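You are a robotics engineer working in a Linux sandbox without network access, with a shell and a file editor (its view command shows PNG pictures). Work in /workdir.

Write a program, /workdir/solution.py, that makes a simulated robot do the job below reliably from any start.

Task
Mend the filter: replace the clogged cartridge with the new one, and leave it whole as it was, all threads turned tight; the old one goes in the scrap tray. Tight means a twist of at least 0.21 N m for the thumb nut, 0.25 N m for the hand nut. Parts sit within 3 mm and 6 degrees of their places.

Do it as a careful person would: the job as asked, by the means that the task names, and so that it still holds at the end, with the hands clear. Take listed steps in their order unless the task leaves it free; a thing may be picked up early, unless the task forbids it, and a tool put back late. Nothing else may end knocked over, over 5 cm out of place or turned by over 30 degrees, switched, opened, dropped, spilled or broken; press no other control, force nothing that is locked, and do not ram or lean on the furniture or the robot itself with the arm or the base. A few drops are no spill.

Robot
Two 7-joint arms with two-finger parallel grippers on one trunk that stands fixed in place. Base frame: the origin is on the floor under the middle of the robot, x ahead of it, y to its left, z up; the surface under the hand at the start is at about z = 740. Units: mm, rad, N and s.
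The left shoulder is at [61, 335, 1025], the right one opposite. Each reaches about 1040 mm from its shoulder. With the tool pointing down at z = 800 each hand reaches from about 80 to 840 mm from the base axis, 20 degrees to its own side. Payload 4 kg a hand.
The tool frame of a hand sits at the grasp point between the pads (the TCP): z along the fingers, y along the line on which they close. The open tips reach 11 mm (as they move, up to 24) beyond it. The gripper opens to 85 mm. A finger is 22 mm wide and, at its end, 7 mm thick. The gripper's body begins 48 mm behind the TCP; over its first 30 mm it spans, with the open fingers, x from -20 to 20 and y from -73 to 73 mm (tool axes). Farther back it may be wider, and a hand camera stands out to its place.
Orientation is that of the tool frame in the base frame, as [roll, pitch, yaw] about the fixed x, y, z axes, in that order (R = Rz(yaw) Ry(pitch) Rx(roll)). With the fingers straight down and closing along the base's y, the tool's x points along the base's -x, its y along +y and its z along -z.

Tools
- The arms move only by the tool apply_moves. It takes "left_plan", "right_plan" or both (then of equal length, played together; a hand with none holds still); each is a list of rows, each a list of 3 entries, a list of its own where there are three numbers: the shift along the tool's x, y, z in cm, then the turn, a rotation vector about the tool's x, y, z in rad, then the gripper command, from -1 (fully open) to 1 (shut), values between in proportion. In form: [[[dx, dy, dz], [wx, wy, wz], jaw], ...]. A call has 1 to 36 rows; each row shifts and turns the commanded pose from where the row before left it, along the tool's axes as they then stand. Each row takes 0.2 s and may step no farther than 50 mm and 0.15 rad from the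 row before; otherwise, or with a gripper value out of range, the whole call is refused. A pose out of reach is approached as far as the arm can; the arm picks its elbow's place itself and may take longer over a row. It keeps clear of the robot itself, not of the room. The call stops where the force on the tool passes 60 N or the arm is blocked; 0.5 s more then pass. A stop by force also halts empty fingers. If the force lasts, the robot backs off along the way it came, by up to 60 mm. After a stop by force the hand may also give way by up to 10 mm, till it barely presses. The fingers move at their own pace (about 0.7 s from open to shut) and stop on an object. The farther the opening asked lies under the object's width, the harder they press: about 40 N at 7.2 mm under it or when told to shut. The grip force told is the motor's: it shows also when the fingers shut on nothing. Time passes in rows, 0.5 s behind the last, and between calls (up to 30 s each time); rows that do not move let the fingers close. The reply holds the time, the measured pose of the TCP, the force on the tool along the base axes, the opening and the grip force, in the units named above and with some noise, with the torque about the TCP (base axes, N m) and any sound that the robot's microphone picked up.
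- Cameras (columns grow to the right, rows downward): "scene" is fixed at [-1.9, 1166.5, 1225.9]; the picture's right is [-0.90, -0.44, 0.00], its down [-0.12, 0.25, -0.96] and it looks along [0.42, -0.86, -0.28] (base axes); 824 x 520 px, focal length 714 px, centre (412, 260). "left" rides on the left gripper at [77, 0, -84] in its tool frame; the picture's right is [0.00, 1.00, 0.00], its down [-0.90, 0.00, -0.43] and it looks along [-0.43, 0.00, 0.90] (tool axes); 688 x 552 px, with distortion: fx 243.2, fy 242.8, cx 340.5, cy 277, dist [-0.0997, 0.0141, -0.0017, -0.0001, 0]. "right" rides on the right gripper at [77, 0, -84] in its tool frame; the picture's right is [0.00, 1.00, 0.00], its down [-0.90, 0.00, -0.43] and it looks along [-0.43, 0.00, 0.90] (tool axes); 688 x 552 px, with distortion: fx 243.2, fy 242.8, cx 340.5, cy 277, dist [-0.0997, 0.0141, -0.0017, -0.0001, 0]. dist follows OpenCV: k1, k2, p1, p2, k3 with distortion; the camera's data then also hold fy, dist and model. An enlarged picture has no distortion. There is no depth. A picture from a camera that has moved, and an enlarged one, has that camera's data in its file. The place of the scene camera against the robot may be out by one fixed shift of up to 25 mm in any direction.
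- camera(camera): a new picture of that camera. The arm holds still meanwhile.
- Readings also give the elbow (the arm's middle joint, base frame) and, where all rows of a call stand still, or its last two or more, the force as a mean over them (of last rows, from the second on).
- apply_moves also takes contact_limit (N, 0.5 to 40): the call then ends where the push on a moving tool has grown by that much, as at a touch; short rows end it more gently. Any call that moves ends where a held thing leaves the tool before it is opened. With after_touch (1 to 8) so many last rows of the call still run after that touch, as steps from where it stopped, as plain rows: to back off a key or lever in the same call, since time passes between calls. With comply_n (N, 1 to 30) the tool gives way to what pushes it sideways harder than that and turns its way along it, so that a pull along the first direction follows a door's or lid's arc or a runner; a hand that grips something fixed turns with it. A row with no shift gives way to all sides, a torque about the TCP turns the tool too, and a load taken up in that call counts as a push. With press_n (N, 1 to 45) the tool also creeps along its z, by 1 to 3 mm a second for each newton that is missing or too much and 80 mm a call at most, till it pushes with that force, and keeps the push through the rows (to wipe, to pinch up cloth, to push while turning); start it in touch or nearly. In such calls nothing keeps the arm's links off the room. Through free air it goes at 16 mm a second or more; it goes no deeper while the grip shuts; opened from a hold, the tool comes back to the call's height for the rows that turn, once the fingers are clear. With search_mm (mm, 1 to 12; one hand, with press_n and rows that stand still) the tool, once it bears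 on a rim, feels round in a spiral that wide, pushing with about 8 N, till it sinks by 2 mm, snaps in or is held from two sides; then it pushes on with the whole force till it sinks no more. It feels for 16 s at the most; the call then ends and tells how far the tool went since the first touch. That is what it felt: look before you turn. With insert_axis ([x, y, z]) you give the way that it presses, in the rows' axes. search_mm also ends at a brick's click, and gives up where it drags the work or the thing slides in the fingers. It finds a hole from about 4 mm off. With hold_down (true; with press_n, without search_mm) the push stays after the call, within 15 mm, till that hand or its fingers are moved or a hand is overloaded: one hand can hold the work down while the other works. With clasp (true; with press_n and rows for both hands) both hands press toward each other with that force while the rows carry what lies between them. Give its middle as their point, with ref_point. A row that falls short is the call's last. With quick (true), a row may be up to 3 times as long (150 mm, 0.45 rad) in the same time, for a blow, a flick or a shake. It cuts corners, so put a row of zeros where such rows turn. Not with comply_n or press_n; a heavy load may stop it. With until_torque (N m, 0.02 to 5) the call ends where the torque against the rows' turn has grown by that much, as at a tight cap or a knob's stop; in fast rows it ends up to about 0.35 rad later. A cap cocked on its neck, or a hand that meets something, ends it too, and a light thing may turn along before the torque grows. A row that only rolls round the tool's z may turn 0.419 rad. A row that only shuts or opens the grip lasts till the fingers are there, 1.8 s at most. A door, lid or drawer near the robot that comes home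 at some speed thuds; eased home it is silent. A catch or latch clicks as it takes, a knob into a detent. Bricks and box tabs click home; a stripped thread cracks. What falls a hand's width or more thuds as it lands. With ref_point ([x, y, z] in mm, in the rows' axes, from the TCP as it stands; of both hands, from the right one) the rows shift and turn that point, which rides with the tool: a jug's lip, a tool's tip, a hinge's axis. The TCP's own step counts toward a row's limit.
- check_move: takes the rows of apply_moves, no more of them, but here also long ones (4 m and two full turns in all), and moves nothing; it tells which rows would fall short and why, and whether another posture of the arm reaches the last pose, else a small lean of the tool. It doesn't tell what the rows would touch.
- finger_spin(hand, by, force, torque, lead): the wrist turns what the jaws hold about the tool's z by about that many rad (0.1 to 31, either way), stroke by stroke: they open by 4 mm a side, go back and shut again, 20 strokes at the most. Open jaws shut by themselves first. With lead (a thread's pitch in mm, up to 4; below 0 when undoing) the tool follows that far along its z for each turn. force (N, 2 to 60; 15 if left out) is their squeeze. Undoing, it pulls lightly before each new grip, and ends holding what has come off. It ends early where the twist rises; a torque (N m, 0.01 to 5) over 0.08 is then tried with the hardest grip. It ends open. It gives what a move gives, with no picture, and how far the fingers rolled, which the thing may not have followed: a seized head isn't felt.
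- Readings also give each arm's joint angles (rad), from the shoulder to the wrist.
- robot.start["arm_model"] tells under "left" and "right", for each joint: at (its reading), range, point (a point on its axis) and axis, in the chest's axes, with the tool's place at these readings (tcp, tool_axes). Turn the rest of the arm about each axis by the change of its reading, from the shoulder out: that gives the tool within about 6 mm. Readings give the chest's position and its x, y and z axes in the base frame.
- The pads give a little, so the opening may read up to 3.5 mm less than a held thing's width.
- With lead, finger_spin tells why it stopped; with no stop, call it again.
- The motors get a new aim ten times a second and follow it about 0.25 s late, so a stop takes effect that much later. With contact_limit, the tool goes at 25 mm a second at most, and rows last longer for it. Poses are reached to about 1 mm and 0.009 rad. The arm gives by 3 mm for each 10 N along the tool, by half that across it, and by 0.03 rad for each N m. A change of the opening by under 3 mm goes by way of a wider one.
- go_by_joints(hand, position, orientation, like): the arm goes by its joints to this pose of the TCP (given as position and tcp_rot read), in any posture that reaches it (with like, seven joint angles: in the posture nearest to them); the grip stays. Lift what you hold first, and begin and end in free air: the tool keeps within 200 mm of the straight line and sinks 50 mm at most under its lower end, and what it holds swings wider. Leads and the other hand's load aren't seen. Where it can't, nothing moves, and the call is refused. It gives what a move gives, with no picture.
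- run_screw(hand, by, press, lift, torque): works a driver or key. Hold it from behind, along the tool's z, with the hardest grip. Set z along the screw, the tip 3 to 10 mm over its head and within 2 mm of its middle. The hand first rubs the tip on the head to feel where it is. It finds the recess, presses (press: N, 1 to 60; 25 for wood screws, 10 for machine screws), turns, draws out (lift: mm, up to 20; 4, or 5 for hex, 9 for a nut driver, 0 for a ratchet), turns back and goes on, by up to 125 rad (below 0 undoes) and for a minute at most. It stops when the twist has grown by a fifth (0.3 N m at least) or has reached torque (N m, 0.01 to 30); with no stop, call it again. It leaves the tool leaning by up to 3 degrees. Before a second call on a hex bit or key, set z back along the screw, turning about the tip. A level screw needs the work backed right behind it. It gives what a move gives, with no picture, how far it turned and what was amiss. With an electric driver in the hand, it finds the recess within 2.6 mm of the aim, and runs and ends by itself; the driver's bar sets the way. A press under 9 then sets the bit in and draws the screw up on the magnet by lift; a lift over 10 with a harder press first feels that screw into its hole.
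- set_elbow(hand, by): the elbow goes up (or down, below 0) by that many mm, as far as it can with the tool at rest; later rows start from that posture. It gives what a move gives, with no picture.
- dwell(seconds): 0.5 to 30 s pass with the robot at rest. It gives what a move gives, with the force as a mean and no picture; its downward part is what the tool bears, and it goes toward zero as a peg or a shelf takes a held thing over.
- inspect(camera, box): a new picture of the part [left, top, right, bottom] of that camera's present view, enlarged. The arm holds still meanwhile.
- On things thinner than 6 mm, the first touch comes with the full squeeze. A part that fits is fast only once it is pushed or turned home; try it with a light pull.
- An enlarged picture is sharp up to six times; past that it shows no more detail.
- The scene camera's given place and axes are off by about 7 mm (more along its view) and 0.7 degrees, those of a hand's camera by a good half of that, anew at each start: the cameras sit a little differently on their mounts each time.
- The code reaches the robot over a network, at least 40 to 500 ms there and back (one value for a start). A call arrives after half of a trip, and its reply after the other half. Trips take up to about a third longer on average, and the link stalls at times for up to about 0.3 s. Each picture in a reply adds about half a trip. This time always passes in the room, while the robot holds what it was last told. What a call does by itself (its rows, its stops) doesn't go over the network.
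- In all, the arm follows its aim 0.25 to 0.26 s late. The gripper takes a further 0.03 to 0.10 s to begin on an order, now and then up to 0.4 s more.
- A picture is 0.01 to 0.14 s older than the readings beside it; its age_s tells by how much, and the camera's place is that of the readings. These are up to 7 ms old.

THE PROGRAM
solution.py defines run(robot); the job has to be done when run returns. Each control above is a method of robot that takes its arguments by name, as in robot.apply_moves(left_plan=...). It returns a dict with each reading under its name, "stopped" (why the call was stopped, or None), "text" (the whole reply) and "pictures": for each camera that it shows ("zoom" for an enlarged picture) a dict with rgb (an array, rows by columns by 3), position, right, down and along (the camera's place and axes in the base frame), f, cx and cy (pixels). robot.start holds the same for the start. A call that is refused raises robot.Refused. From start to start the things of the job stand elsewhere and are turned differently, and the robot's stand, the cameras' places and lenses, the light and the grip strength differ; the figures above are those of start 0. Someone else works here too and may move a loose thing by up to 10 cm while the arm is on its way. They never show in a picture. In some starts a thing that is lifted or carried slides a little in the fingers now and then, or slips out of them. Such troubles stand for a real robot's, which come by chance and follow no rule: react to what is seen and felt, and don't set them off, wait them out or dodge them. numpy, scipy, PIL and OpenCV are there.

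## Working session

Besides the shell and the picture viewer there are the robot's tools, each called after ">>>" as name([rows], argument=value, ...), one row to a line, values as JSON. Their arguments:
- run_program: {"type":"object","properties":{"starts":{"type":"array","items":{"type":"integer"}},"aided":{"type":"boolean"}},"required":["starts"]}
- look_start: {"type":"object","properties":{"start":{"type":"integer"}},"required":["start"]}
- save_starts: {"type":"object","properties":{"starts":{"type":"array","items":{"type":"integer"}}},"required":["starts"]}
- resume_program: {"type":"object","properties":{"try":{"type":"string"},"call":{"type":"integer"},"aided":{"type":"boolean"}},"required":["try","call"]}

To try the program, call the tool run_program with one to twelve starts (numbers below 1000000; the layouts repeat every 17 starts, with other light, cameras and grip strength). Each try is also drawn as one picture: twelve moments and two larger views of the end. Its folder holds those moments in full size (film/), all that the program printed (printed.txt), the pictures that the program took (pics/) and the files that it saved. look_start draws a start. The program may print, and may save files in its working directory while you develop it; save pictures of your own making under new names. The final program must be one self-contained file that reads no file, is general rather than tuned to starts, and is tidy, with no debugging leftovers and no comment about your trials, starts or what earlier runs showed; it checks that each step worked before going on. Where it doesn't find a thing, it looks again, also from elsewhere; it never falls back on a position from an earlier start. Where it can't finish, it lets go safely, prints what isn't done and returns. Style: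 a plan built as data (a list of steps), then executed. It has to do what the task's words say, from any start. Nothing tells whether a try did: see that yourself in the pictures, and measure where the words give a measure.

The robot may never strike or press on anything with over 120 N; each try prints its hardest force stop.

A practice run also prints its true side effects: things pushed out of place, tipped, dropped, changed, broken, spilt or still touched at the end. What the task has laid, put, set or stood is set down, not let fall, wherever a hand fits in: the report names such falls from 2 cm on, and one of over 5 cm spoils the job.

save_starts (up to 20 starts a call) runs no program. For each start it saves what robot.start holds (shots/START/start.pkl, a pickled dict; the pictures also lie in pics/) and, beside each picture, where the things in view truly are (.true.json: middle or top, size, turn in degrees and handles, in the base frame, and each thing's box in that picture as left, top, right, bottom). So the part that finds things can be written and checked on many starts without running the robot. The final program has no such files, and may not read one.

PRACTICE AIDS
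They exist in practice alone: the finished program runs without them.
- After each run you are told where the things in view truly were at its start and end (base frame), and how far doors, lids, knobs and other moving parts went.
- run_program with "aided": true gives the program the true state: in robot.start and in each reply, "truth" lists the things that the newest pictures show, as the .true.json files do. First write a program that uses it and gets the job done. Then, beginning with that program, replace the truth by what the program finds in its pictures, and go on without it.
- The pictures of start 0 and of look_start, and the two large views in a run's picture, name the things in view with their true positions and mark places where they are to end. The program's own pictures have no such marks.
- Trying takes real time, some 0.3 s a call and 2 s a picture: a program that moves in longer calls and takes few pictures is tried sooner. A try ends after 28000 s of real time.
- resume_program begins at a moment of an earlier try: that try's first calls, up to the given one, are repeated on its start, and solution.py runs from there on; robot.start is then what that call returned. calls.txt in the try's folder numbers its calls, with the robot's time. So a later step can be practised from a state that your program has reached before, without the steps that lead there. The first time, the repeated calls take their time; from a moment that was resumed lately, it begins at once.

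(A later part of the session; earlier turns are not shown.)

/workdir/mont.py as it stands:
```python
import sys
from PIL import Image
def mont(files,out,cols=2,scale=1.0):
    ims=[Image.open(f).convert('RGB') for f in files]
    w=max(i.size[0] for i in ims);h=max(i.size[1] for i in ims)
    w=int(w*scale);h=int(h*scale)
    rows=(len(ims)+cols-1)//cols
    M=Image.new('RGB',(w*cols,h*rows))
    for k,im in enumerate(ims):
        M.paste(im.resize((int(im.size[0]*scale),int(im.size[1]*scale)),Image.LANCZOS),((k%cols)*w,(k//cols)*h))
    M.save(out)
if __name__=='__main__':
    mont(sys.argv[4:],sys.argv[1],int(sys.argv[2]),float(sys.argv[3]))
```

```bash
cd /workdir; ls runs; grep -h wall runs/00[4-7]*/printed.txt; cut -c1-600 runs/004*/printed.txt
```

```text
002_start10
003_start0
004_start0
004_start1
004_start2
004_start3
wall 1797894891.4493182
wall 1797894893.0110238
wall 1797894891.2838898
wall 1797894893.1249964
wall 1797894891.4493182
above t 5.4 p [454.  168.1 999. ] hd -120.1 z [-0.004  0.002 -1.   ] F [-0.5, 0.1, -0.4] T [0.01, 0.01, -0.02] w 85.3 0.1 q7 -1.414 stop None pics []
3.641324758529663
zero t 6.2 p [453.9 168.4 998.9] hd -119.9 z [-0.006  0.001 -1.   ] F [-0.7, 0.4, -0.1] T [0.02, 0.0, 0.0] w 85.3 0.0 q7 -1.414 stop None pics []
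zero t 6.9 p [453.9 168.4 999. ] hd -119.9 z [-0.004  0.    -1.   ] F [0.3, -0.2, 0.6] T [0.0, -0.01, 0.01] w 85.3 0.0 q7 -1.414 stop None pics []
zero t 7.7 p [453.9 168.4 998.9] hd -119.9 z [-0.004  0.    -1.   ] F [0.3, 0.3, 0.5] T [0.01, -0.02, -0.02] w 85.3 0.1 q7 -1.414 stop None pics []
dwell t 8.7 p [453.9 168.3 998.9] hd -119.9 z [-0.004  0.    -1.   ] F [-0.2, 0.2, 1.0] T [0.01, 0.01, 0.0] w 85.3 0.1 q7 -1.414 stop None pics []
x+.3 t 9.5 p [453.9 168.3 998.9] hd -119.9 z [-0.004  0.    -1.   ] F [0.5, -0.6, 0.8] T [0.03, 0.02, -0.03] w 85.3 0.1 q7 -1.414 stop None pics []
x+.3 t 10.4 p [ 455.1  168.8 1000.1] hd -119.9 z [-0.004  0.    -1.   ] F [0.9, 0.3, 0.9] T [0.01, -0.02, -0.01] w 85.3 0.1 q7 -1.412 stop None pics []
x+.3 t 11.2 p [455.  168.7 999.8] hd -119.9 z [-0.006  0.001 -1.   ] F [0.1, -0.5, -0.8] T [0.02, -0.02, -0.01] w 85.3 0.0 q7 -1.412 stop None pics []
x+.3 t 11.9 p [455.  168.7 999.8] hd -119.9 z [-0.004  0.    -1.   ] F [0.4, 0.5, -0.6] T [-0.01, -0.01, 0.01] w 85.3 0.0 q7 -1.412 stop None pics []
y+1 t 12.7 p [ 455.3  167.8 1000.1] hd -119.9 z [-0.004  0.    -1.   ] F [0.3, -0.2, -0.6] T [0.02, 0.0, 0.0] w 85.3 0.1 q7 -1.414 stop None pics []
y+1 t 13.5 p [ 455.9  167.3 1000. ] hd -119.9 z [-0.006  0.001 -1.   ] F [-0.8, 0.1, -0.5] T [-0.01, -0.06, 0.01] w 85.3 0.1 q7 -1.414 stop None pics []
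z+5 t 14.2 p [456.2 167.5 995.3] hd -119.9 z [-0.006  0.001 -1.   ] F [0.2, 0.2, -1.1] T [0.03, 0.0, 0.01] w 85.3 0.1 q7 -1.414 stop None pics []
z+5 t 15.0 p [456.3 167.6 990.7] hd -119.9 z [-0.006  0.001 -1.   ] F [0.9, -0.9, -0.4] T [-0.02, 0.04, -0.01] w 85.3 0.1 q7 -1.412 stop None pics []
zero t 15.8 p [456.1 167.7 990.8] hd -119.9 z [-0.004  0.    -1.   ] F [0.2, 0.4, 0.2] T [-0.01, 0.01, 0.03] w 85.3 0.0 q7 -1.414 stop None pics []
13.190195798873901
roll t 17.4 p [456.3 167.3 990.8] hd -47.9 z [ 0.001 -0.    -1.   ] F [0.3, 0.0, -0.5] T [-0.02, -0.01, -0.01] w 85.3 0.1 q7 -2.29 stop None pics []
14.370024919509888
zero t 18.2 p [456.3 167.5 990.8] hd -48.0 z [ 0.    -0.003 -1.   ] F [0.3, 0.7, 0.7] T [0.01, -0.01, 0.0] w 85.3 0.0 q7 -2.288 stop None pics []
roll t 19.8 p [456.7 168.1 990.8] hd -120.1 z [-0.002 -0.001 -1.   ] F [1.0, 0.0, -0.3] T [-0.02, 0.0, -0.01] w 85.3 0.0 q7 -1.407 stop None pics []
16.79162859916687
: [[1.0, 0.0, 0.0], [0.0, 1.0, 0.0], [0.0, 0.0, 1.0]]
every row is in reach
{'stopped': None, 'text': 'left hand would fall short: row 1 (row 1: joint 6, 7 at its end (1 is at the shoulder); short by 1.0 mm and 0.244 rad; another posture of the arm reaches the last pose)', 'left hand would fall short': 'row 1 (row 1: joint 6, 7 at its end (1 is at the shoulder); short by 1.0 mm and 0.244 rad; another posture of the arm reaches the last pose)', 'truth': [{'name': 'filter head', 'centre': [454.0, 168.0, 827.0], 'size': [206.0, 156.0, 173.0], 'yaw': -106.0, 'tilt': 0, 'foot_top_z': [740.0, 913.0]}, {'name': 'new cartridge', 'centre': [441.0, 406.0, 778.0], 'size': [36.0,
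wall 1797894893.0110238
above t 5.1 p [ 411.6  243.3 1023.9] hd -82.3 z [-0.003 -0.005 -1.   ] F [0.6, 1.1, 0.4] T [-0.02, -0.01, 0.05] w 85.0 0.2 q7 3.065 stop None pics []
3.318390130996704
zero t 6.0 p [ 411.6  243.7 1024.2] hd -82.2 z [-0.001 -0.004 -1.   ] F [-0.2, 0.2, 0.5] T [0.03, 0.0, 0.02] w 85.0 0.1 q7 3.063 stop None pics []
zero t 7.0 p [ 411.6  243.7 1024.1] hd -82.2 z [-0.001 -0.004 -1.   ] F [0.3, 1.3, 0.1] T [-0.03, -0.03, 0.03] w 85.0 0.0 q7 3.063 stop None pics []
zero t 8.0 p [ 411.6  243.7 1024.1] hd -82.2 z [-0.001 -0.004 -1.   ] F [-0.1, 0.2, -0.2] T [-0.04, -0.03, -0.02] w 85.0 0.1 q7 3.063 stop None pics []
dwell t 9.2 p [ 411.6  243.7 1024.1] hd -82.2 z [-0.001 -0.004 -1.   ] F [0.3, 1.3, 0.9] T [0.0, -0.03, 0.0] w 85.0 0.0 q7 3.063 stop None pics []
x+.3 t 10.2 p [ 411.6  243.7 1024.1] hd -82.2 z [-0.001 -0.004 -1.   ] F [0.0, 0.3, -1.0] T [0.03, 0.02, -0.02] w 85.0 0.2 q7 3.063 stop None pics []
x+.3 t 11.1 p [ 411.2  244.6 1024.2] hd -82.2 z [-0.001 -0.004 -1.   ] F [-0.7, -0.3, 0.1] T [-0.02, -0.01, 0.02] w 85.0 0.1 q7 3.063 stop None pics []
x+.3 t 12.1 p [ 411.2  244.6 1024.2] hd -82.2 z [-0.001 -0.004 -1.   ] F [-0.1, 0.8, -0.1] T [-0.05, -0.01, 0.01] w 85.0 0.1 q7 3.063 stop None pics []
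x+.3 t 13.1 p [ 411.1  245.7 1024.3] hd -82.2 z [-0.001 -0.004 -1.   ] F [0.6, -0.2, -0.2] T [-0.03, 0.0, -0.01] w 85.0 0.2 q7 3.065 stop None pics []
y+1 t 14.1 p [ 411.1  245.6 1024.2] hd -82.2 z [-0.001 -0.004 -1.   ] F [-0.2, 0.8, 1.1] T [0.01, 0.0, 0.06] w 85.0 0.1 q7 3.065 stop None pics []
y+1 t 15.2 p [ 412.1  244.8 1023.1] hd -82.2 z [-0.001 -0.004 -1.   ] F [-1.5, -0.3, -0.8] T [-0.01, 0.01, 0.03] w 85.0 0.0 q7 3.067 stop None pics []
z+5 t 16.2 p [ 413.   246.2 1019.1] hd -82.2 z [-0.003 -0.005 -1.   ] F [0.3, 0.6, -0.3] T [-0.04, 0.02, 0.0] w 85.0 0.0 q7 3.067 stop None pics []
z+5 t 17.2 p [ 413.1  246.  1015. ] hd -82.2 z [-0.001 -0.004 -1.   ] F [0.2, 1.0, 0.3] T [-0.01, 0.01, 0.0] w 85.0 0.0 q7 3.065 stop None pics []
zero t 18.2 p [ 413.  246. 1015.] hd -82.2 z [-0.001 -0.004 -1.   ] F [0.7, 0.3, -0.3] T [-0.04, 0.0, -0.02] w 85.0 0.1 q7 3.065 stop None pics []
14.378597497940063
roll t 19.7 p [ 412.9  246.5 1014.5] hd -10.0 z [-0.002 -0.    -1.   ] F [0.2, -0.3, 0.6] T [0.01, 0.03, -0.03] w 85.0 0.1 q7 2.475 stop None pics []
15.799689054489136
zero t 20.7 p [ 412.9  246.1 1014.6] hd -10.2 z [-0.001 -0.004 -1.   ] F [0.2, 0.5, -0.6] T [-0.02, 0.01, 0.02] w 85.0 0.1 q7 2.478 stop None pics []
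roll t 22.3 p [ 413.1  246.  1014.6] hd -82.4 z [ 0.001 -0.003 -1.   ] F [0.5, 0.4, 0.6] T [-0.01, 0.07, -0.01] w 85.0 0.0 q7 3.061 stop None pics []
17.631107091903687
: [[1.0, -0.0001, 0.0], [0.0001, 1.0, 0.0], [0.0, 0.0, 1.0]]
left hand would fall short: row 1 (row 1: joint 6, 7 at its end (1 is at the shoulder); short by 1.0 mm and 2.985 rad; another posture of the arm reaches the last pose)
{'stopped': None, 'text': 'every row is in reach', 'every row is in reach': '', 'truth': [{'name': 'filter head', 'centre': [411.0, 195.0, 827.0], 'size': [206.0, 156.0, 173.0], 'yaw': -40.0, 'tilt': 0, 'foot_top_z': [740.0, 913.0]}, {'name': 'new cartridge', 'centre': [466.0, 420.0, 778.0], 'size': [36.0, 36.0, 77.0], 'yaw': 25.0, 'tilt': 0, 'foot_top_z': [740.0, 817.0]}, {'name': 'carbon cartridge', 'centre': [439.0, 172.0, 804.0], 'size': [36.0, 36.0, 77.0], 'yaw': -40.0, 'tilt': 0, 'foot_top_z': [766.0, 843.0]}, {'name': 'clamp bar', 'centre': [411.0, 195.0, 841.0], 'size': [98.0, 24.0, 10
wall 1797894891.2838898
above t 4.3 p [ 523.6  117.1 1033.4] hd -67.7 z [-0.001 -0.005 -1.   ] F [-0.1, 0.3, 0.4] T [0.02, -0.02, 0.04] w 85.4 0.0 q7 3.056 stop None pics []
3.395458221435547
zero t 5.3 p [ 523.5  117.3 1033.9] hd -68.0 z [ 0.001 -0.002 -1.   ] F [-0.5, 0.3, -0.2] T [0.01, 0.03, 0.0] w 85.4 0.1 q7 3.061 stop None pics []
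zero t 6.3 p [ 523.5  117.3 1033.7] hd -68.1 z [ 0.001 -0.002 -1.   ] F [0.5, -0.5, -0.8] T [0.04, 0.01, 0.01] w 85.4 0.1 q7 3.063 stop None pics []
zero t 7.3 p [ 523.5  117.3 1033.8] hd -68.1 z [ 0.001 -0.002 -1.   ] F [0.0, -0.2, 0.8] T [0.02, 0.0, -0.03] w 85.4 0.0 q7 3.063 stop None pics []
dwell t 8.7 p [ 523.5  117.3 1033.8] hd -68.1 z [ 0.001 -0.002 -1.   ] F [-0.7, 0.3, 0.5] T [0.01, 0.0, 0.01] w 85.4 0.1 q7 3.063 stop None pics []
x+.3 t 9.7 p [ 523.5  117.3 1033.8] hd -68.1 z [ 0.001 -0.002 -1.   ] F [-0.3, -0.1, 0.5] T [0.01, 0.03, 0.02] w 85.4 0.0 q7 3.063 stop None pics []
x+.3 t 10.8 p [ 523.5  117.3 1033.8] hd -68.1 z [ 0.001 -0.002 -1.   ] F [-0.2, 0.2, -0.6] T [-0.01, 0.0, 0.01] w 85.4 0.2 q7 3.063 stop None pics []
x+.3 t 11.8 p [ 523.5  117.3 1033.8] hd -68.1 z [ 0.001 -0.002 -1.   ] F [0.0, 0.3, 0.1] T [-0.03, 0.01, 0.05] w 85.4 0.1 q7 3.063 stop None pics []
x+.3 t 12.8 p [ 523.5  117.3 1033.8] hd -68.1 z [ 0.001 -0.002 -1.   ] F [0.0, 0.3, 0.1] T [-0.02, 0.05, -0.05] w 85.4 0.0 q7 3.063 stop None pics []
y+1 t 13.8 p [ 524.2  118.  1033.8] hd -68.1 z [ 0.001 -0.002 -1.   ] F [1.2, 0.2, -0.7] T [0.02, -0.01, 0.0] w 85.4 0.0 q7 3.067 stop None pics []
y+1 t 15.0 p [ 524.2  118.  1033.7] hd -67.6 z [ 0.    -0.002 -1.   ] F [0.0, 0.2, -0.7] T [-0.04, -0.02, 0.01] w 85.4 0.0 q7 3.058 stop None pics []
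z+5 t 16.0 p [ 525.5  118.6 1029.8] hd -67.6 z [ 0.    -0.002 -1.   ] F [0.9, -0.3, 0.4] T [-0.02, -0.03, 0.01] w 85.4 0.0 q7 3.058 stop None pics []
z+5 t 17.0 p [ 526.5  117.3 1025.1] hd -68.1 z [ 0.    -0.002 -1.   ] F [-0.8, -0.9, -0.1] T [0.02, -0.01, -0.02] w 85.4 0.0 q7 3.065 stop None pics []
zero t 18.0 p [ 526.4  117.2 1025.3] hd -68.1 z [ 0.    -0.002 -1.   ] F [-0.3, -0.2, -0.1] T [0.0, -0.03, 0.0] w 85.4 0.1 q7 3.065 stop None pics []
14.780768156051636
roll t 19.8 p [ 525.3  118.1 1025.1] hd 4.5 z [ 0.001 -0.002 -1.   ] F [0.6, 1.1, 0.2] T [-0.06, 0.0, 0.02] w 85.4 0.1 q7 2.126 stop None pics []
16.05109143257141
zero t 20.9 p [ 525.5  118.  1025.2] hd 4.1 z [ 0.002 -0.005 -1.   ] F [-0.4, -0.1, 0.5] T [0.03, 0.0, -0.01] w 85.4 0.1 q7 2.131 stop None pics []
roll t 22.7 p [ 526.7  118.6 1025.2] hd -68.1 z [-0.003 -0.001 -1.   ] F [1.0, -0.9, 0.1] T [0.01, -0.01, 0.0] w 85.4 0.1 q7 3.07 stop None pics []
18.2073655128479
: [[1.0, 0.0, 0.0], [0.0, 1.0, 0.0001], [0.0, -0.0001, 1.0]]
left hand would fall short: row 1 (row 1: joint 6, 7 at its end (1 is at the shoulder); short by 1.0 mm and 2.985 rad; another posture of the arm reaches the last pose)
{'stopped': None, 'text': 'every row is in reach', 'every row is in reach': '', 'truth': [{'name': 'filter head', 'centre': [609.0, 56.0, 827.0], 'size': [206.0, 156.0, 173.0], 'yaw': -82.0, 'tilt': 0, 'foot_top_z': [740.0, 913.0]}, {'name': 'new cartridge', 'centre': [426.0, 284.0, 778.0], 'size': [36.0, 36.0, 77.0], 'yaw': 105.0, 'tilt': 0, 'foot_top_z': [740.0, 817.0]}, {'name': 'carbon cartridge', 'centre': [614.0, 20.0, 804.0], 'size': [36.0, 36.0, 77.0], 'yaw': -82.0, 'tilt': 0, 'foot_top_z': [766.0, 843.0]}, {'name': 'clamp bar', 'centre': [609.0, 56.0, 841.0], 'size': [98.0, 24.0, 10.0
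wall 1797894893.1249964
above t 6.1 p [391.1 188.5 999. ] hd -120.0 z [ 0.002  0.002 -1.   ] F [0.1, -1.3, 0.6] T [0.0, -0.02, -0.01] w 85.1 0.1 q7 -1.307 stop None pics []
4.1921656131744385
zero t 7.2 p [391.4 188.7 999.2] hd -119.8 z [ 0.002  0.001 -1.   ] F [-0.1, -1.3, -0.1] T [-0.01, -0.04, 0.02] w 85.1 0.1 q7 -1.309 stop None pics []
zero t 8.2 p [391.4 188.7 999.2] hd -119.8 z [ 0.002  0.001 -1.   ] F [-0.5, 0.4, 0.2] T [0.01, 0.01, -0.02] w 85.1 0.0 q7 -1.309 stop None pics []
zero t 9.2 p [391.4 188.7 999.2] hd -119.8 z [ 0.002  0.001 -1.   ] F [0.1, -0.4, 0.4] T [-0.01, 0.01, -0.03] w 85.1 0.1 q7 -1.309 stop None pics []
dwell t 10.6 p [391.4 188.7 999.2] hd -119.8 z [ 0.002  0.001 -1.   ] F [-0.1, -0.1, 0.3] T [0.0, 0.03, 0.0] w 85.1 0.0 q7 -1.309 stop None pics []
x+.3 t 11.6 p [391.4 188.7 999.2] hd -119.8 z [ 0.002  0.001 -1.   ] F [0.2, -0.2, 0.0] T [-0.04, 0.01, -0.03] w 85.1 0.1 q7 -1.309 stop None pics []
x+.3 t 12.6 p [391.4 188.7 999.2] hd -119.8 z [ 0.002  0.001 -1.   ] F [-0.2, 0.6, 0.1] T [0.02, -0.03, 0.03] w 85.1 0.1 q7 -1.309 stop None pics []
x+.3 t 13.7 p [392.6 189.2 999.4] hd -119.8 z [ 0.002  0.001 -1.   ] F [0.5, 0.0, -0.4] T [0.03, 0.04, 0.02] w 85.1 0.0 q7 -1.306 stop None pics []
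x+.3 t 14.7 p [392.5 189.1 999.4] hd -119.8 z [ 0.002  0.001 -1.   ] F [0.0, -0.3, 0.6] T [0.0, 0.01, 0.01] w 85.1 0.0 q7 -1.306 stop None pics []
y+1 t 15.8 p [393.9 188.8 999.3] hd -119.8 z [ 0.002  0.001 -1.   ] F [0.3, 0.6, -0.1] T [0.01, 0.01, -0.03] w 85.1 0.1 q7 -1.302 stop None pics []
y+1 t 16.8 p [394.1 187.8 999.4] hd -119.8 z [ 0.002  0.001 -1.   ] F [-0.3, 0.2, 0.2] T [-0.01, -0.04, 0.01] w 85.1 0.0 q7 -1.304 stop None pics []
z+5 t 17.8 p [394.  187.8 994.2] hd -119.8 z [ 0.002  0.001 -1.   ] F [0.7, -0.6, 0.3] T [0.0, -0.03, 0.02] w 85.1 0.0 q7 -1.299 stop None pics []
z+5 t 18.9 p [394.4 188.3 989.1] hd -119.8 z [ 0.002  0.001 -1.   ] F [0.0, 0.4, -0.3] T [0.02, 0.01, -0.02] w 85.1 0.0 q7 -1.293 stop None pics []
zero t 19.9 p [394.3 188.3 989.4] hd -119.8 z [ 0.002  0.001 -1.   ] F [0.6, 0.1, -0.7] T [0.01, 0.01, 0.01] w 85.1 0.1 q7 -1.293 stop None pics []
16.057539224624634
roll t 21.6 p [394.5 188.6 989.5] hd -47.7 z [-0.     0.003 -1.   ] F [-0.6, 0.6, -0.9] T [-0.03, 0.03, 0.05] w 85.1 0.1 q7 -1.997 stop None pics []
17.32231092453003
zero t 22.7 p [394.5 188.7 989.3] hd -47.9 z [-0.004 -0.001 -1.   ] F [-0.3, -0.3, -0.4] T [-0.01, -0.04, -0.01] w 85.1 0.0 q7 -1.993 stop None pics []
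roll t 24.4 p [394.4 188.8 989.3] hd -120.0 z [-0.  0. -1.] F [0.8, 1.0, -0.8] T [-0.07, 0.04, 0.05] w 85.1 0.2 q7 -1.272 stop None pics []
19.731133460998535
: [[1.0, 0.0, -0.0001], [0.0, 1.0, -0.0001], [0.0001, 0.0001, 1.0]]
every row is in reach
{'stopped': None, 'text': 'left hand would fall short: row 1 (row 1: joint 6, 7 at its end (1 is at the shoulder); short by 2.0 mm and 0.052 rad; another posture of the arm reaches the last pose)', 'left hand would fall short': 'row 1 (row 1: joint 6, 7 at its end (1 is at the shoulder); short by 2.0 mm and 0.052 rad; another posture of the arm reaches the last pose)', 'truth': [{'name': 'filter head', 'centre': [392.0, 188.0, 827.0], 'size': [206.0, 156.0, 173.0], 'yaw': -100.0, 'tilt': 0, 'foot_top_z': [740.0, 913.0]}, {'name': 'new cartridge', 'centre': [290.0, 35.0, 778.0], 'size': [36.0, 
```

```bash
cd /workdir; cat > dev/lib0.py <<'E'
import math, time, pickle
import numpy as np
from scipy.spatial.transform import Rotation as Rot
LOG=open('log.txt','w')
T0=time.time()
def log(*a):
    print(*a,file=LOG,flush=True)
def down(heading):
    c,s=math.cos(heading),math.sin(heading)
    return np.array([[-c,-s,0],[-s,c,0],[0,0,-1.0]])
def fk(m,q):
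    R=np.eye(3);t=np.zeros(3);pts=[]
    for a,p,d in zip(m['axis'],m['point'],np.array(q)-m['at']):
        p=np.array(p);pts.append(R@p+t)
        Q=Rot.from_rotvec(np.array(a)/np.linalg.norm(a)*d).as_matrix()
        t=t+R@(p-Q@p);R=R@Q
    return R@m['tcp']+t,R@np.array(m['tool_axes']).T,pts
class Arm:
    def __init__(s,robot,side):
        s.robot=robot;s.side=side;s.take(robot.start);s.jaw=-1.0;s.sync()
        if s.w<80: s.jaw=1.0 if s.r[s.side+'_grip_force']>10 else s.w/-42.5+1
    def sync(s):
        s.ap=s.p.copy();s.aR=s.R.copy()
    def take(s,r):
        s.r=r;k=s.side
        s.p=np.array(r[k+'_position'],float)
        s.R=Rot.from_euler('xyz',r[k+'_tcp_rot']).as_matrix()
        s.q=np.array(r[k+'_joint angles']);s.w=r[k+'_gripper_width']
        s.F=np.array(r.get(k+'_mean force',r[k+'_wrist_force']));s.T=np.array(r[k+'_torque'])
        return r
    @property
    def hd(s): return math.atan2(-s.R[1,0],-s.R[0,0])
    def show(s,tag):
        r=s.r;k=s.side
        extra=[l for l in r['text'].split('\n') if not l.startswith(('left_','right_','chest','clock','right joints'))]
        log(tag,'t%.0f/%.0f'%(r['clock'],time.time()-T0),'p',s.p,'hd %.1f'%math.degrees(s.hd),(s.R[:2,2]*1000).round(),'F',s.F,'T',s.T,'w',s.w,r[k+'_grip_force'],'q7',s.q[6],'el',np.round(r[k+'_elbow']),r['stopped'] or '',extra or '')
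    def rows(s,p,R,step=40,turn=0.14,jaw=None):
        if jaw is not None: s.jaw=jaw
        dp=np.array(p,float)-s.ap
        w=Rot.from_matrix(s.aR.T@R).as_rotvec()
        n=max(1,math.ceil(np.linalg.norm(dp)/step),math.ceil(np.linalg.norm(w)/turn))
        rows=[];Rc=s.aR
        for i in range(n):
            rows.append([(Rc.T@dp/n/10).tolist(),(w/n).tolist(),s.jaw])
            Rc=Rc@Rot.from_rotvec(w/n).as_matrix()
        return rows
    def play(s,rows,**kw):
        r=s.take(s.robot.apply_moves(**{s.side+'_plan':rows},**kw))
        for d,w,j in rows:
            s.ap=s.ap+s.aR@np.array(d)*10;s.aR=s.aR@Rot.from_rotvec(w).as_matrix();s.jaw=j
        if r['stopped'] or 'press_n' in kw or 'comply_n' in kw: s.sync()
        return r
    def still(s,n=1,jaw=None):
        return [[[0,0,0],[0,0,0],s.jaw if jaw is None else jaw]]*n
    def go(s,p,R=None,step=40,jaw=None,hold=0,**kw):
        return s.play(s.rows(p,s.aR if R is None else R,step=step,jaw=jaw)+s.still(hold),**kw)
    def by(s,d,**kw):
        return s.go(s.ap+np.array(d,float),**kw)
    def grip(s,jaw,n=1):
        return s.play(s.still(n,jaw))
    def roll(s,a,jaw=None):
        n=math.ceil(abs(a)/0.418)
        return [[[0,0,0],[0,0,a/n],s.jaw if jaw is None else jaw]]*n
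    def joints(s,p,R,q7):
        like=s.q.copy();like[6]=q7
        s.take(s.robot.go_by_joints(hand=s.side,position=list(map(float,p)),orientation=Rot.from_matrix(R).as_euler('xyz').tolist(),like=like.tolist()))
        s.ap=np.array(p,float);s.aR=R.copy()
def jaw_for(w): return float(np.clip(1-w/42.5,-1,1))
def truth(r,name):
    for t in r.get('truth',[]):
        if t['name']==name: return t
E
cat dev/lib0.py > solution.py; cat >> solution.py <<'E'
def run(robot):
    L=Arm(robot,'left');Rr=Arm(robot,'right')
    hn=truth(robot.start,'hand nut')
    c=np.array(hn['centre'][:2]);th=math.radians(hn['yaw'])
    Rr.go([350,-250,1060]);L.take(Rr.r)
    L.joints([*c,1000],down(math.radians(160)),0.0);L.show('above')
    for i in range(4):
        L.play(L.roll(0.836));L.show('roll+')
    for i in range(8):
        L.play(L.roll(-0.836));L.show('roll-')
    L.play(L.roll(3.344));L.show('roll+')
    L.go([*c,927],jaw=jaw_for(50),hold=3);L.show('down')
    L.play(L.roll(2.5));L.show('pre')
    for i in range(14):
        L.grip(jaw_for(33),3);L.show('grip')
        L.play(L.roll(-5.0)+[[[0,0,-0.25],[0,0,0],L.jaw]]+L.still(3));L.show('undo')
        r=robot.camera(camera='scene') if i%3==0 else L.r
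        t=truth(r,'hand nut');log(t['centre'],t['yaw'])
        if L.F[2]>-1.5: break
        L.play([[[0,0,0.17],[0,0,0],L.jaw]]+L.still(1,jaw_for(48))+L.roll(5.0,jaw_for(48)));L.show('back')
E
```

```text
(no output)
```

>>> run_program(starts=[0], aided=true)

```text
start 0: the program ran to its end; ended at 118 s after 43 calls; force stops 0; side effects: rf knob is still touched; picture: runs/005_start0/film.png
truly, at the start (base frame, mm): filter head middle [454.0, 168.0, 827.0], turned -106.0 degrees; new cartridge middle [441.0, 406.0, 778.0], turned 110.0 degrees; carbon cartridge middle [444.0, 133.0, 804.0], turned -106.0 degrees; clamp bar middle [454.0, 168.0, 841.0], turned -106.0 degrees; filter cover middle [454.0, 168.0, 829.0], turned -106.0 degrees; sealing washer middle [454.0, 168.0, 898.0], turned -106.0 degrees; thumb nut middle [454.0, 168.0, 854.0], turned -106.0 degrees; hand nut middle [454.0, 168.0, 913.0], turned -106.0 degrees; clogged cartridge middle [464.0, 202.0, 804.0], turned -106.0 degrees; scrap top [508.0, -101.0, 744.0], turned -82.0 degrees; scrap tray middle [508.0, -101.0, 757.0], turned -82.0 degrees; filter leaflet middle [750.0, 246.0, 873.0], turned -95.0 degrees
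truly, at the end (base frame, mm): filter head middle [454.0, 168.0, 827.0], turned -106.0 degrees; new cartridge middle [441.0, 406.0, 778.0], turned 110.0 degrees; carbon cartridge middle [444.0, 133.0, 804.0], turned -106.0 degrees; clamp bar middle [454.0, 168.0, 841.0], turned -106.0 degrees; filter cover middle [454.0, 168.0, 829.0], turned -106.0 degrees; sealing washer middle [454.0, 168.0, 898.0], turned -106.0 degrees; thumb nut middle [454.0, 168.0, 854.0], turned -106.0 degrees; hand nut middle [454.0, 168.0, 921.0], turned 25.0 degrees; clogged cartridge middle [464.0, 202.0, 804.0], turned -106.0 degrees; scrap top [508.0, -101.0, 744.0], turned -82.0 degrees; filter leaflet middle [750.0, 246.0, 873.0], turned -95.0 degrees; scrap tray middle [508.0, -101.0, 757.0], turned -82.0 degrees
```

```bash
cd /workdir; ls runs/005*; cut -c1-260 runs/005*/log.txt
```

```text
calls.txt
film
film.png
log.txt
pics
printed.txt
solution.py
above t11/12 p [454.5 168.3 999.9] hd 160.3 [-2.  3.] F [ 0.6 -1.4 -0.9] T [-0.02  0.01 -0.01] w 85.3 0.0 q7 0.021 el [ 180.  265. 1421.]  
roll+ t12/14 p [ 453.4  167.8 1000.4] hd 112.0 [3. 3.] F [-1.  -0.3  0. ] T [-0.01 -0.03  0.  ] w 85.3 0.1 q7 0.66 el [ 202.  321. 1422.]  ["left joints allow a turn about the tool's z of: [3.316, -4.014]"]
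roll+ t13/15 p [ 454.8  167.7 1000.6] hd 63.7 [ 5. -0.] F [ 0.1 -0.3  0.7] T [ 0.02 -0.02  0.03] w 85.3 0.0 q7 1.206 el [ 250.  395. 1394.]  ["left joints allow a turn about the tool's z of: [2.443, -4.712]"]
roll+ t14/16 p [ 454.6  167.5 1000.2] hd 16.3 [-2.  0.] F [0.6 0.1 0.8] T [ 0.04  0.01 -0.01] w 85.3 0.0 q7 1.649 el [ 346.  462. 1301.]  ["left joints allow a turn about the tool's z of: [1.571, -5.411]"]
roll+ t16/18 p [ 454.2  167.7 1001. ] hd -31.8 [-3.  0.] F [ 0.2 -0.1  1.2] T [ 0.01  0.03 -0.01] w 85.3 0.0 q7 2.358 el [ 389.  469. 1253.]  ["left joints allow a turn about the tool's z of: [0.873, -6.283]"]
roll- t17/19 p [453.5 168.  999.9] hd 16.5 [-1.  3.] F [ 1.   0.5 -0.8] T [ 0.    0.01 -0.02] w 85.3 0.1 q7 1.88 el [ 286.  426. 1371.]  ["left joints allow a turn about the tool's z of: [1.571, -5.585]"]
roll- t18/21 p [ 453.4  167.  1000.9] hd 64.4 [1. 5.] F [-0.2  0.1  0.2] T [-0.02 -0.03  0.02] w 85.3 0.1 q7 1.388 el [ 217.  347. 1418.]  ["left joints allow a turn about the tool's z of: [2.443, -4.887]"]
roll- t19/22 p [ 454.1  168.3 1000.5] hd 112.2 [ 4. -0.] F [ 1.  -0.4 -0.1] T [-0.05 -0.01  0.  ] w 85.3 0.0 q7 0.787 el [ 186.  289. 1426.]  ["left joints allow a turn about the tool's z of: [2.443, -4.887]"]
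roll- t21/23 p [ 453.9  167.9 1000.3] hd 160.0 [ 1. -4.] F [ 0.4 -0.5  0. ] T [-0.03 -0.01 -0.05] w 85.3 0.1 q7 0.169 el [ 163.  228. 1419.]  ["left joints allow a turn about the tool's z of: [3.142, -4.014]"]
roll- t22/24 p [453.4 167.6 999.8] hd -151.9 [ 3. -2.] F [ 0.5  0.4 -0.3] T [-0.01  0.02  0.01] w 85.3 0.2 q7 -0.354 el [ 152.  133. 1387.]  ["left joints allow a turn about the tool's z of: [3.84, -3.316]"]
roll- t23/26 p [453.5 167.7 999.4] hd -104.0 [4. 2.] F [0.7 1.1 0.6] T [-0.01  0.02 -0.03] w 85.3 0.1 q7 -0.86 el [ 168.   32. 1298.]  ["left joints allow a turn about the tool's z of: [4.538, -2.443]"]
roll- t24/28 p [ 454.   168.3 1000.5] hd -56.0 [-3.  4.] F [-0.4 -0.7 -0.1] T [ 0.08 -0.03 -0.04] w 85.3 0.1 q7 -1.569 el [ 200.   -2. 1247.]  ["left joints allow a turn about the tool's z of: [5.411, -1.571]"]
roll- t26/29 p [ 454.2  168.1 1000.4] hd -8.4 [1. 4.] F [-0.3  0.1 -0.4] T [-0.01  0.04  0.  ] w 85.3 0.1 q7 -2.295 el [ 229.  -21. 1190.]  ["left joints allow a turn about the tool's z of: [6.283, -0.698]"]
roll+ t29/32 p [454.7 168.4 999.9] hd 159.6 [-2.  3.] F [-0.6  0.2 -0.5] T [-0.01 -0.03 -0.03] w 85.3 0.0 q7 -0.122 el [ 198.  309. 1420.]  ["left joints allow a turn about the tool's z of: [4.189, -3.142]"]
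down t30/34 p [453.4 168.  927.8] hd 159.8 [-2.  3.] F [ 0.18 -0.06 -0.75] T [-0.01 -0.01 -0.02] w 50.4 0.2 q7 -0.152 el [ 230.  300. 1414.]  ["left joints allow a turn about the tool's z of: [4.189, -4.189]"]
pre t33/36 p [454.5 167.8 926.8] hd 16.6 [-2. -8.] F [ 0.8  0.7 -0.1] T [ 0.02  0.04 -0.01] w 50.4 0.0 q7 1.555 el [ 378.  474. 1266.]  ["left joints allow a turn about the tool's z of: [1.745, -6.283]"]
grip t34/40 p [454.6 167.8 926.6] hd 16.6 [ 1. -3.] F [ 0.01 -0.28  0.21] T [ 0.09 -0.08 -0.01] w 37.2 19.4 q7 1.553 el [ 374.  474. 1269.]  ["left joints allow a turn about the tool's z of: [1.745, -6.283]"]
undo t39/67 p [454.2 167.2 927.5] hd -56.6 [1. 1.] F [ 1.81 -0.27 -5.98] T [-0.11 -0.05  0.03] w 37.2 18.9 q7 -1.656 el [ 181.   19. 1288.]  ["left joints allow a turn about the tool's z of: [6.283, -1.571]"]
[454.0, 168.0, 914.0] -179.0
back t44/75 p [454.1 168.1 927.7] hd 16.4 [2. 1.] F [-0.2  0.6 -0.2] T [0.05 0.02 0.01] w 48.5 0.0 q7 1.552 el [ 375.  473. 1269.]  ["left joints allow a turn about the tool's z of: [1.745, -6.283]"]
grip t45/79 p [453.1 167.3 927.5] hd 16.6 [2. 1.] F [-0.32 -0.18  0.04] T [0.02 0.02 0.  ] w 37.9 23.1 q7 1.546 el [ 372.  472. 1267.]  ["left joints allow a turn about the tool's z of: [1.745, -6.283]"]
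undo t50/98 p [453.7 168.3 928.1] hd -56.8 [ 1. -2.] F [-1.77  0.6  -5.52] T [-0.01 -0.02  0.02] w 37.9 22.9 q7 -1.651 el [ 181.   24. 1287.]  ["left joints allow a turn about the tool's z of: [6.283, -1.571]"]
[454.0, 168.0, 915.0] 107.0
back t55/105 p [454.  169.  928.5] hd 16.7 [-3. -6.] F [ 0.   0.9 -0.1] T [-0.02  0.    0.01] w 48.1 0.0 q7 1.555 el [ 373.  476. 1267.]  ["left joints allow a turn about the tool's z of: [1.745, -6.283]"]
grip t56/110 p [454.  167.6 928.3] hd 16.8 [ 4. -3.] F [ 1.29 -1.49 -0.12] T [ 0.   -0.01  0.04] w 37.5 19.2 q7 1.548 el [ 374.  471. 1264.]  ["left joints allow a turn about the tool's z of: [1.745, -6.283]"]
undo t61/129 p [453.9 167.5 929. ] hd -56.8 [1. 1.] F [ 0.28  0.74 -5.94] T [-0.02 -0.06  0.05] w 37.5 19.2 q7 -1.625 el [ 182.   16. 1274.]  ["left joints allow a turn about the tool's z of: [6.283, -1.571]"]
[454.0, 168.0, 915.0] 34.0
back t66/134 p [453.9 167.9 929.1] hd 16.5 [ 1. -3.] F [ 0.  -0.1  1. ] T [0.05 0.   0.01] w 48.6 0.1 q7 1.571 el [ 367.  469. 1275.]  ["left joints allow a turn about the tool's z of: [1.745, -6.283]"]
grip t68/137 p [454.1 167.8 929. ] hd 17.0 [ 2. -5.] F [ 0.12 -0.59  0.13] T [0.01 0.   0.  ] w 38.0 23.0 q7 1.564 el [ 367.  469. 1275.]  ["left joints allow a turn about the tool's z of: [1.745, -6.283]"]
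undo t72/154 p [454.3 167.6 930.1] hd -56.7 [0. 0.] F [ 1.    0.63 -5.85] T [-0.01 -0.02  0.04] w 38.0 22.6 q7 -1.646 el [ 178.   19. 1285.]  ["left joints allow a turn about the tool's z of: [6.283, -1.571]"]
[454.0, 168.0, 916.0] -40.0
back t77/162 p [455.2 167.8 930. ] hd 16.7 [-0. -7.] F [ 0.6 -1.   0.2] T [ 0.04 -0.05  0.01] w 48.3 0.0 q7 1.588 el [ 366.  469. 1282.]  ["left joints allow a turn about the tool's z of: [1.745, -6.283]"]
grip t79/165 p [454.9 167.9 930.3] hd 16.8 [-2. -2.] F [-0.06  0.07 -0.1 ] T [-0.26 -0.07  0.03] w 37.1 19.3 q7 1.588 el [ 366.  469. 1284.]  ["left joints allow a turn about the tool's z of: [1.745, -6.283]"]
undo t84/182 p [454.2 166.9 930.9] hd -56.7 [ 5. -1.] F [ 1.18 -2.42 -3.72] T [-0.12 -0.07  0.  ] w 37.1 18.6 q7 -1.656 el [ 176.   26. 1290.]  ["left joints allow a turn about the tool's z of: [6.283, -1.571]"]
[454.0, 168.0, 917.0] -114.0
back t88/188 p [453.5 167.6 931.3] hd 16.7 [-1. -2.] F [-0.5  0.1  0.4] T [0. 0. 0.] w 48.5 0.0 q7 1.55 el [ 372.  470. 1269.]  ["left joints allow a turn about the tool's z of: [1.745, -6.283]"]
grip t90/192 p [453.5 167.4 932.2] hd 16.8 [-2. -0.] F [-0.03  0.04  1.38] T [-0.01  0.03 -0.03] w 38.1 22.3 q7 1.55 el [ 372.  470. 1269.]  ["left joints allow a turn about the tool's z of: [1.745, -6.283]"]
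undo t95/209 p [453.7 168.1 932.8] hd -56.8 [ 5. -1.] F [-1.54  0.61 -2.76] T [ 0.03 -0.07 -0.04] w 38.1 22.3 q7 -1.627 el [ 181.   13. 1279.]  ["left joints allow a turn about the tool's z of: [6.283, -1.571]"]
[454.0, 168.0, 918.0] 173.0
back t100/214 p [454.1 168.7 931.5] hd 16.5 [-5. -2.] F [-0.7  0.2 -0.3] T [ 0.02 -0.01  0.02] w 47.9 0.2 q7 1.574 el [ 372.  470. 1274.]  ["left joints allow a turn about the tool's z of: [1.745, -6.283]"]
grip t101/218 p [453.4 167.6 931.4] hd 16.6 [-0.  2.] F [-1.09 -1.83  0.16] T [ 0.01 -0.01  0.01] w 37.4 18.5 q7 1.566 el [ 370.  467. 1274.]  ["left joints allow a turn about the tool's z of: [1.745, -6.283]"]
undo t106/235 p [453.6 168.1 932.4] hd -56.7 [-1.  2.] F [-0.92  1.6  -5.96] T [-0.04 -0.02  0.05] w 37.4 18.9 q7 -1.651 el [ 178.   23. 1285.]  ["left joints allow a turn about the tool's z of: [6.283, -1.571]"]
[454.0, 168.0, 919.0] 98.0
back t111/243 p [453.7 167.9 932.9] hd 16.7 [-1. -2.] F [ 0.8  0.6 -0.9] T [ 0.    0.01 -0.04] w 47.4 0.1 q7 1.534 el [ 380.  476. 1260.]  ["left joints allow a turn about the tool's z of: [1.745, -6.283]"]
grip t113/246 p [453.8 167.4 933.1] hd 16.6 [-1. -4.] F [-0.07 -0.14  0.07] T [-0.01  0.01  0.01] w 37.5 19.3 q7 1.536 el [ 380.  475. 1261.]  ["left joints allow a turn about the tool's z of: [1.745, -6.283]"]
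undo t118/261 p [453.4 168.1 935.1] hd -57.0 [ 5. -1.] F [ 0.74 -0.59 -0.45] T [ 0.03 -0.03  0.  ] w 37.5 19.3 q7 -1.646 el [ 177.   22. 1289.]  ["left joints allow a turn about the tool's z of: [6.283, -1.571]"]
[454.0, 168.0, 921.0] 25.0
```

```bash
cd /workdir; sed -i "s/'clock','right joints'/'clock','right joints','left joints'/; s/,'el',np.round(r\[k+'_elbow'\])//" dev/lib0.py
cat >> dev/lib0.py <<'E'
def proj(pic,P):
    d=np.array(P,float)-pic['position'];z=d@pic['along']
    x,y=d@pic['right']/z,d@pic['down']/z
    if 'dist' in pic:
        k1,k2,p1,p2,k3=pic['dist'];r2=x*x+y*y;k=1+k1*r2+k2*r2*r2+k3*r2**3
        x,y=x*k+2*p1*x*y+p2*(r2+2*x*x),y*k+p1*(r2+2*y*y)+2*p2*x*y
    return np.array([pic['cx']+pic['f']*x,pic['cy']+pic.get('fy',pic['f'])*y]),z
def campic(arm):
    a=math.radians(25.5)
    return dict(position=arm.p+arm.R@[77,0,-84],right=arm.R[:,1],down=arm.R@[-math.cos(a),0,-math.sin(a)],along=arm.R@[-math.sin(a),0,math.cos(a)],f=243,cx=342,cy=276)
def zoom(robot,arm,P,rad,cam=None):
    pic=campic(arm) if cam is None else cam
    (u,v),z=proj(pic,P);h=max(rad*pic['f']/z,44)
    r=robot.inspect(camera=arm.side if cam is None else 'scene',box=[int(u-h),int(v-h),int(u+h),int(v+h)])
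    return r
def park(L,robot,xy,ztcp,w,name):
    L.go([*L.ap[:2],L.ap[2]+0.1]) if 0 else None
    L.go([*xy,L.ap[2]]);L.go([*xy,ztcp+8]);L.go([*xy,ztcp-4],step=3,contact_limit=4);L.show(name+' down')
    L.grip(jaw_for(w+14),2);L.by([0,0,70]);L.show(name+' left')
    r=zoom(robot,L,[*xy,750],40);log(truth(r,name))
E
cat dev/lib0.py > solution.py; cat >> solution.py <<'E'
def run(robot):
    L=Arm(robot,'left');L.jaw=jaw_for(33)
    c=np.array([454,167.9]);th=math.radians(-106)
    sc=dict(position=np.array([-1.9, 1166.5, 1225.9]),right=[-0.8995, -0.437, 0.0],down=[-0.1209, 0.2488, -0.961],along=[0.4199, -0.8644, -0.2766],f=714.3,cx=412,cy=260)
    L.go([*c,1000],down(math.radians(-56.6)),hold=3);L.show('lift')
    L.go([*c,1000],down(th+math.pi+math.radians(100)),hold=3);L.show('turn')
    robot.camera(camera='left');zoom(robot,L,[*c,905],30)
    park(L,robot,[290,60],740+927-903,38,'hand nut')
    L.by([0,0,150]);L.go([*c,985]);L.go([*c,918.5],jaw=jaw_for(42),hold=2);L.show('at washer')
    L.grip(jaw_for(23),3);L.show('grip');L.by([0,0,70],hold=3);L.show('lift')
    robot.camera(camera='left');zoom(robot,L,[*c,905],30)
    park(L,robot,[290,140],740+918.5-893,27,'sealing washer')
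    L.by([0,0,150],jaw=jaw_for(60));L.go([*c,985]);L.go([*c,899.5],hold=2);L.show('at knob')
    L.grip(1,3);L.show('grip');L.by([0,0,10],hold=3);L.show('lift');L.by([0,0,155],hold=3);L.show('lift')
    robot.camera(camera='left');zoom(robot,L,[*c,905],60)
    park(L,robot,[310,320],740+899.5-766,44,'filter cover')
    L.by([0,0,50],jaw=jaw_for(45));L.go([*c,985]);robot.camera(camera='left');zoom(robot,L,[*c,880],40)
    zoom(robot,L,[*c,860],60,sc)
    L.go([*c,872],hold=2);L.show('at thumb')
    L.play(L.roll(2.5));L.show('pre')
    for i in range(14):
        L.grip(jaw_for(25),1)
        L.play(L.roll(-5.0)+[[[0,0,-0.3],[0,0,0],L.jaw]]+L.still(3));L.show('undo')
        if L.F[2]>-1.5: break
        L.play([[[0,0,0.18],[0,0,0],L.jaw]]+L.still(1,jaw_for(40))+L.roll(5.0,jaw_for(40)))
        r=zoom(robot,L,[*c,860],40,sc) if i%3==2 else None
        if r: log(truth(r,'thumb nut'))
E
```

```text
(no output)
```

>>> resume_program(try="005_start0", call=43, aided=true)

```text
start 0: the program ran to its end; ended at 256 s after 69 calls; force stops 0; side effects: rf nut is still touched; picture: runs/006_start0/film.png
truly, at the start (base frame, mm): filter head middle [454.0, 168.0, 827.0], turned -106.0 degrees; new cartridge middle [441.0, 406.0, 778.0], turned 110.0 degrees; carbon cartridge middle [444.0, 133.0, 804.0], turned -106.0 degrees; clamp bar middle [454.0, 168.0, 841.0], turned -106.0 degrees; filter cover middle [454.0, 168.0, 829.0], turned -106.0 degrees; sealing washer middle [454.0, 168.0, 898.0], turned -106.0 degrees; thumb nut middle [454.0, 168.0, 854.0], turned -106.0 degrees; hand nut middle [454.0, 168.0, 913.0], turned -106.0 degrees; clogged cartridge middle [464.0, 202.0, 804.0], turned -106.0 degrees; scrap top [508.0,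 -101.0, 744.0], turned -82.0 degrees; scrap tray middle [508.0, -101.0, 757.0], turned -82.0 degrees; filter leaflet middle [750.0, 246.0, 873.0], turned -95.0 degrees
truly, at the end (base frame, mm): filter head middle [454.0, 168.0, 827.0], turned -106.0 degrees; new cartridge middle [441.0, 406.0, 778.0], turned 110.0 degrees; carbon cartridge middle [444.0, 133.0, 804.0], turned -106.0 degrees; clamp bar middle [454.0, 168.0, 841.0], turned -106.0 degrees; filter cover middle [310.0, 319.0, 803.0], turned -106.0 degrees; sealing washer middle [291.0, 140.0, 745.0], turned -106.0 degrees; thumb nut middle [455.0, 166.0, 865.0], turned 18.0 degrees; hand nut middle [290.0, 59.0, 750.0], turned -105.0 degrees; clogged cartridge middle [464.0, 202.0, 804.0], turned -106.0 degrees; scrap top [508.0, -101.0, 744.0], turned -82.0 degrees; filter leaflet middle [750.0, 246.0, 873.0], turned -95.0 degrees; scrap tray middle [508.0, -101.0, 757.0], turned -82.0 degrees
```

```bash
cd /workdir; ls runs/006*/pics | grep png; cut -c1-260 runs/006*/log.txt; tail -1 runs/006*/calls.txt
```

```text
063_left.png
065_zoom.png
072_zoom.png
079_left.png
080_zoom.png
087_zoom.png
095_left.png
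096_zoom.png
103_zoom.png
106_left.png
107_zoom.png
108_zoom.png
124_zoom.png
136_zoom.png
lift t118/235 p [451.9 167.9 998.2] hd -56.8 [1. 1.] F [-0.17 -0.16  0.15] T [-0.03 -0.03  0.01] w 37.6 19.5 q7 -1.723  
turn t123/242 p [454.1 167.7 999.3] hd 174.1 [0. 2.] F [ 0.05  0.19 -0.16] T [-0.06  0.01 -0.01] w 37.6 19.7 q7 0.141  
hand nut down t128/253 p [290.   59.7 764.3] hd 174.1 [-2. -1.] F [0.7 1.  0.9] T [-0.04  0.02 -0.01] w 37.6 19.2 q7 0.108 stopped in row 5 (left hand): the force on the tool changed by as much as was asked; the commanded pose now lies on the row's line, as fa
hand nut left t130/255 p [290.8  60.5 834.8] hd 174.1 [-1. -6.] F [ 0.6 -0.8 -0.4] T [0.01 0.02 0.  ] w 52.1 0.2 q7 -0.087  
{'name': 'hand nut', 'centre': [290.0, 59.0, 750.0], 'size': [38.0, 38.0, 20.0], 'yaw': -105.0, 'tilt': 0, 'foot_top_z': [740.0, 760.0]}
at washer t134/261 p [453.5 167.6 917.4] hd 174.1 [-4. -1.] F [ 0.2   0.14 -1.08] T [-0.02 -0.03  0.02] w 41.9 0.1 q7 0.232  
grip t136/264 p [453.5 167.5 917.5] hd 174.1 [-1. -1.] F [-0.04 -0.23  0.2 ] T [0.03 0.   0.04] w 28.2 19.5 q7 0.232  
lift t138/266 p [453.4 169.8 989.7] hd 174.1 [-1. -1.] F [-0.53 -0.18  0.76] T [-0.04  0.01 -0.03] w 28.2 19.6 q7 0.152  
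sealing washer down t143/278 p [290.  140.2 764.4] hd 174.1 [-1. -1.] F [0.8 0.3 0.2] T [ 0.04 -0.01  0.  ] w 28.2 20.3 q7 0.394 stopped in row 5 (left hand): the force on the tool changed by as much as was asked; the commanded pose now lies on the row's line,
sealing washer left t145/280 p [290.2 139.6 835.1] hd 174.2 [-1. -6.] F [-0.4  0.2 -1. ] T [-0.01  0.06  0.03] w 41.1 0.1 q7 0.091  
{'name': 'sealing washer', 'centre': [291.0, 140.0, 745.0], 'size': [27.0, 27.0, 10.0], 'yaw': -106.0, 'tilt': 0, 'foot_top_z': [740.0, 750.0]}
at knob t150/286 p [454.4 167.8 898.4] hd 174.1 [-2. -1.] F [ 0.42 -0.22 -0.92] T [ 0.   -0.02 -0.03] w 59.9 0.0 q7 0.25  
grip t152/289 p [454.5 167.7 898.5] hd 174.1 [-2. -3.] F [-0.02 -0.04  0.26] T [ 0.06 -0.09 -0.08] w 44.1 39.7 q7 0.25  
lift t153/291 p [454.3 167.9 909.3] hd 174.1 [-2. -3.] F [ 0.06  0.14 -1.76] T [0.04 0.   0.  ] w 44.1 39.7 q7 0.234  
lift t155/294 p [ 453.8  164.8 1064.2] hd 174.1 [-2. -3.] F [-0.04 -0.11 -1.33] T [ 0.02  0.   -0.05] w 44.1 39.5 q7 0.073  
filter cover down t160/306 p [310.1 318.8 873.1] hd 174.1 [-2. -3.] F [-0.7 -0.6 -2.4] T [ 0.02 -0.01  0.03] w 44.1 39.6 q7 -0.386 stopped in row 4 (left hand): the force on the tool changed by as much as was asked; the commanded pose now lies on the row's lin
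filter cover left t163/309 p [309.  318.9 943.6] hd 174.1 [-0. -2.] F [ 0.6  0.1 -0.6] T [0.   0.01 0.  ] w 58.3 0.0 q7 -0.091  
{'name': 'filter cover', 'centre': [310.0, 319.0, 803.0], 'size': [123.0, 123.0, 127.0], 'yaw': -106.0, 'tilt': 0, 'foot_top_z': [740.0, 867.0]}
at thumb t168/318 p [455.9 166.9 870.9] hd 174.1 [-2. -3.] F [ 0.76  0.04 -0.81] T [ 0.   -0.02  0.  ] w 45.2 0.1 q7 0.325  
pre t170/320 p [454.3 168.  871.6] hd 30.5 [ 5. -4.] F [ 0.6  0.  -1.2] T [-0.01 -0.01 -0.01] w 45.2 0.1 q7 1.649  
undo t177/339 p [454.  167.7 872.3] hd -42.6 [ 1. -2.] F [ 2.28 -1.72 -5.13] T [-0.1  -0.04 -0.03] w 30.8 23.1 q7 -1.815  
undo t188/367 p [454.4 167.4 873.8] hd -42.3 [-1. -4.] F [ 2.58 -2.03 -5.36] T [-0.05 -0.09  0.  ] w 29.8 23.6 q7 -1.852  
undo t200/394 p [453.9 168.  874.7] hd -42.7 [ 3. -3.] F [ 0.9   0.29 -2.67] T [0.04 0.02 0.05] w 30.9 22.9 q7 -1.878  
{'name': 'thumb nut', 'centre': [454.0, 168.0, 858.0], 'size': [30.0, 30.0, 16.0], 'yaw': 33.0, 'tilt': 0, 'foot_top_z': [850.0, 866.0]}
undo t211/419 p [453.7 167.9 875.4] hd -42.6 [0. 0.] F [ 0.22 -2.26 -8.01] T [ 0.08 -0.16  0.04] w 30.0 22.9 q7 -1.888  
undo t223/440 p [453.5 168.1 876.9] hd -42.5 [0. 0.] F [ 0.96  0.07 -5.75] T [0.03 0.01 0.01] w 30.6 23.4 q7 -1.873  
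undo t234/464 p [454.2 167.5 878.5] hd -42.4 [ 5. -4.] F [ 1.59 -2.42 -2.69] T [-0.09 -0.08  0.02] w 29.9 22.3 q7 -1.838  
{'name': 'thumb nut', 'centre': [454.0, 168.0, 861.0], 'size': [30.0, 30.0, 16.0], 'yaw': 168.0, 'tilt': 0, 'foot_top_z': [853.0, 869.0]}
undo t245/487 p [453.8 168.  878.3] hd -42.4 [-3.  0.] F [ 0.83  3.6  -7.86] T [ 0.03  0.01 -0.02] w 30.7 22.6 q7 -1.873  
undo t256/513 p [454.1 167.1 882.7] hd -42.9 [-7. -1.] F [-0.44  0.32 -0.74] T [-0.01  0.01  0.01] w 30.0 22.0 q7 -1.834  
112 256.1 s apply_moves
```

```bash
cd /workdir; grep 'cover down' runs/006*/log.txt | cut -c120-700; P=runs/006_start0/pics; python3 mont.py pics/a.png 4 0.7 $P/063_left.png $P/065_zoom.png $P/072_zoom.png $P/079_left.png $P/080_zoom.png $P/087_zoom.png $P/095_left.png $P/096_zoom.png $P/103_zoom.png $P/106_left.png $P/107_zoom.png $P/108_zoom.png
```

```text
6 q7 -0.386 stopped in row 4 (left hand): the force on the tool changed by as much as was asked; the commanded pose now lies on the row's line, as far along as the tool got ["stopped in row 4 (left hand): the force on the tool changed by as much as was asked; the commanded pose now lies on the row's line, as far along as the tool got"]
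```

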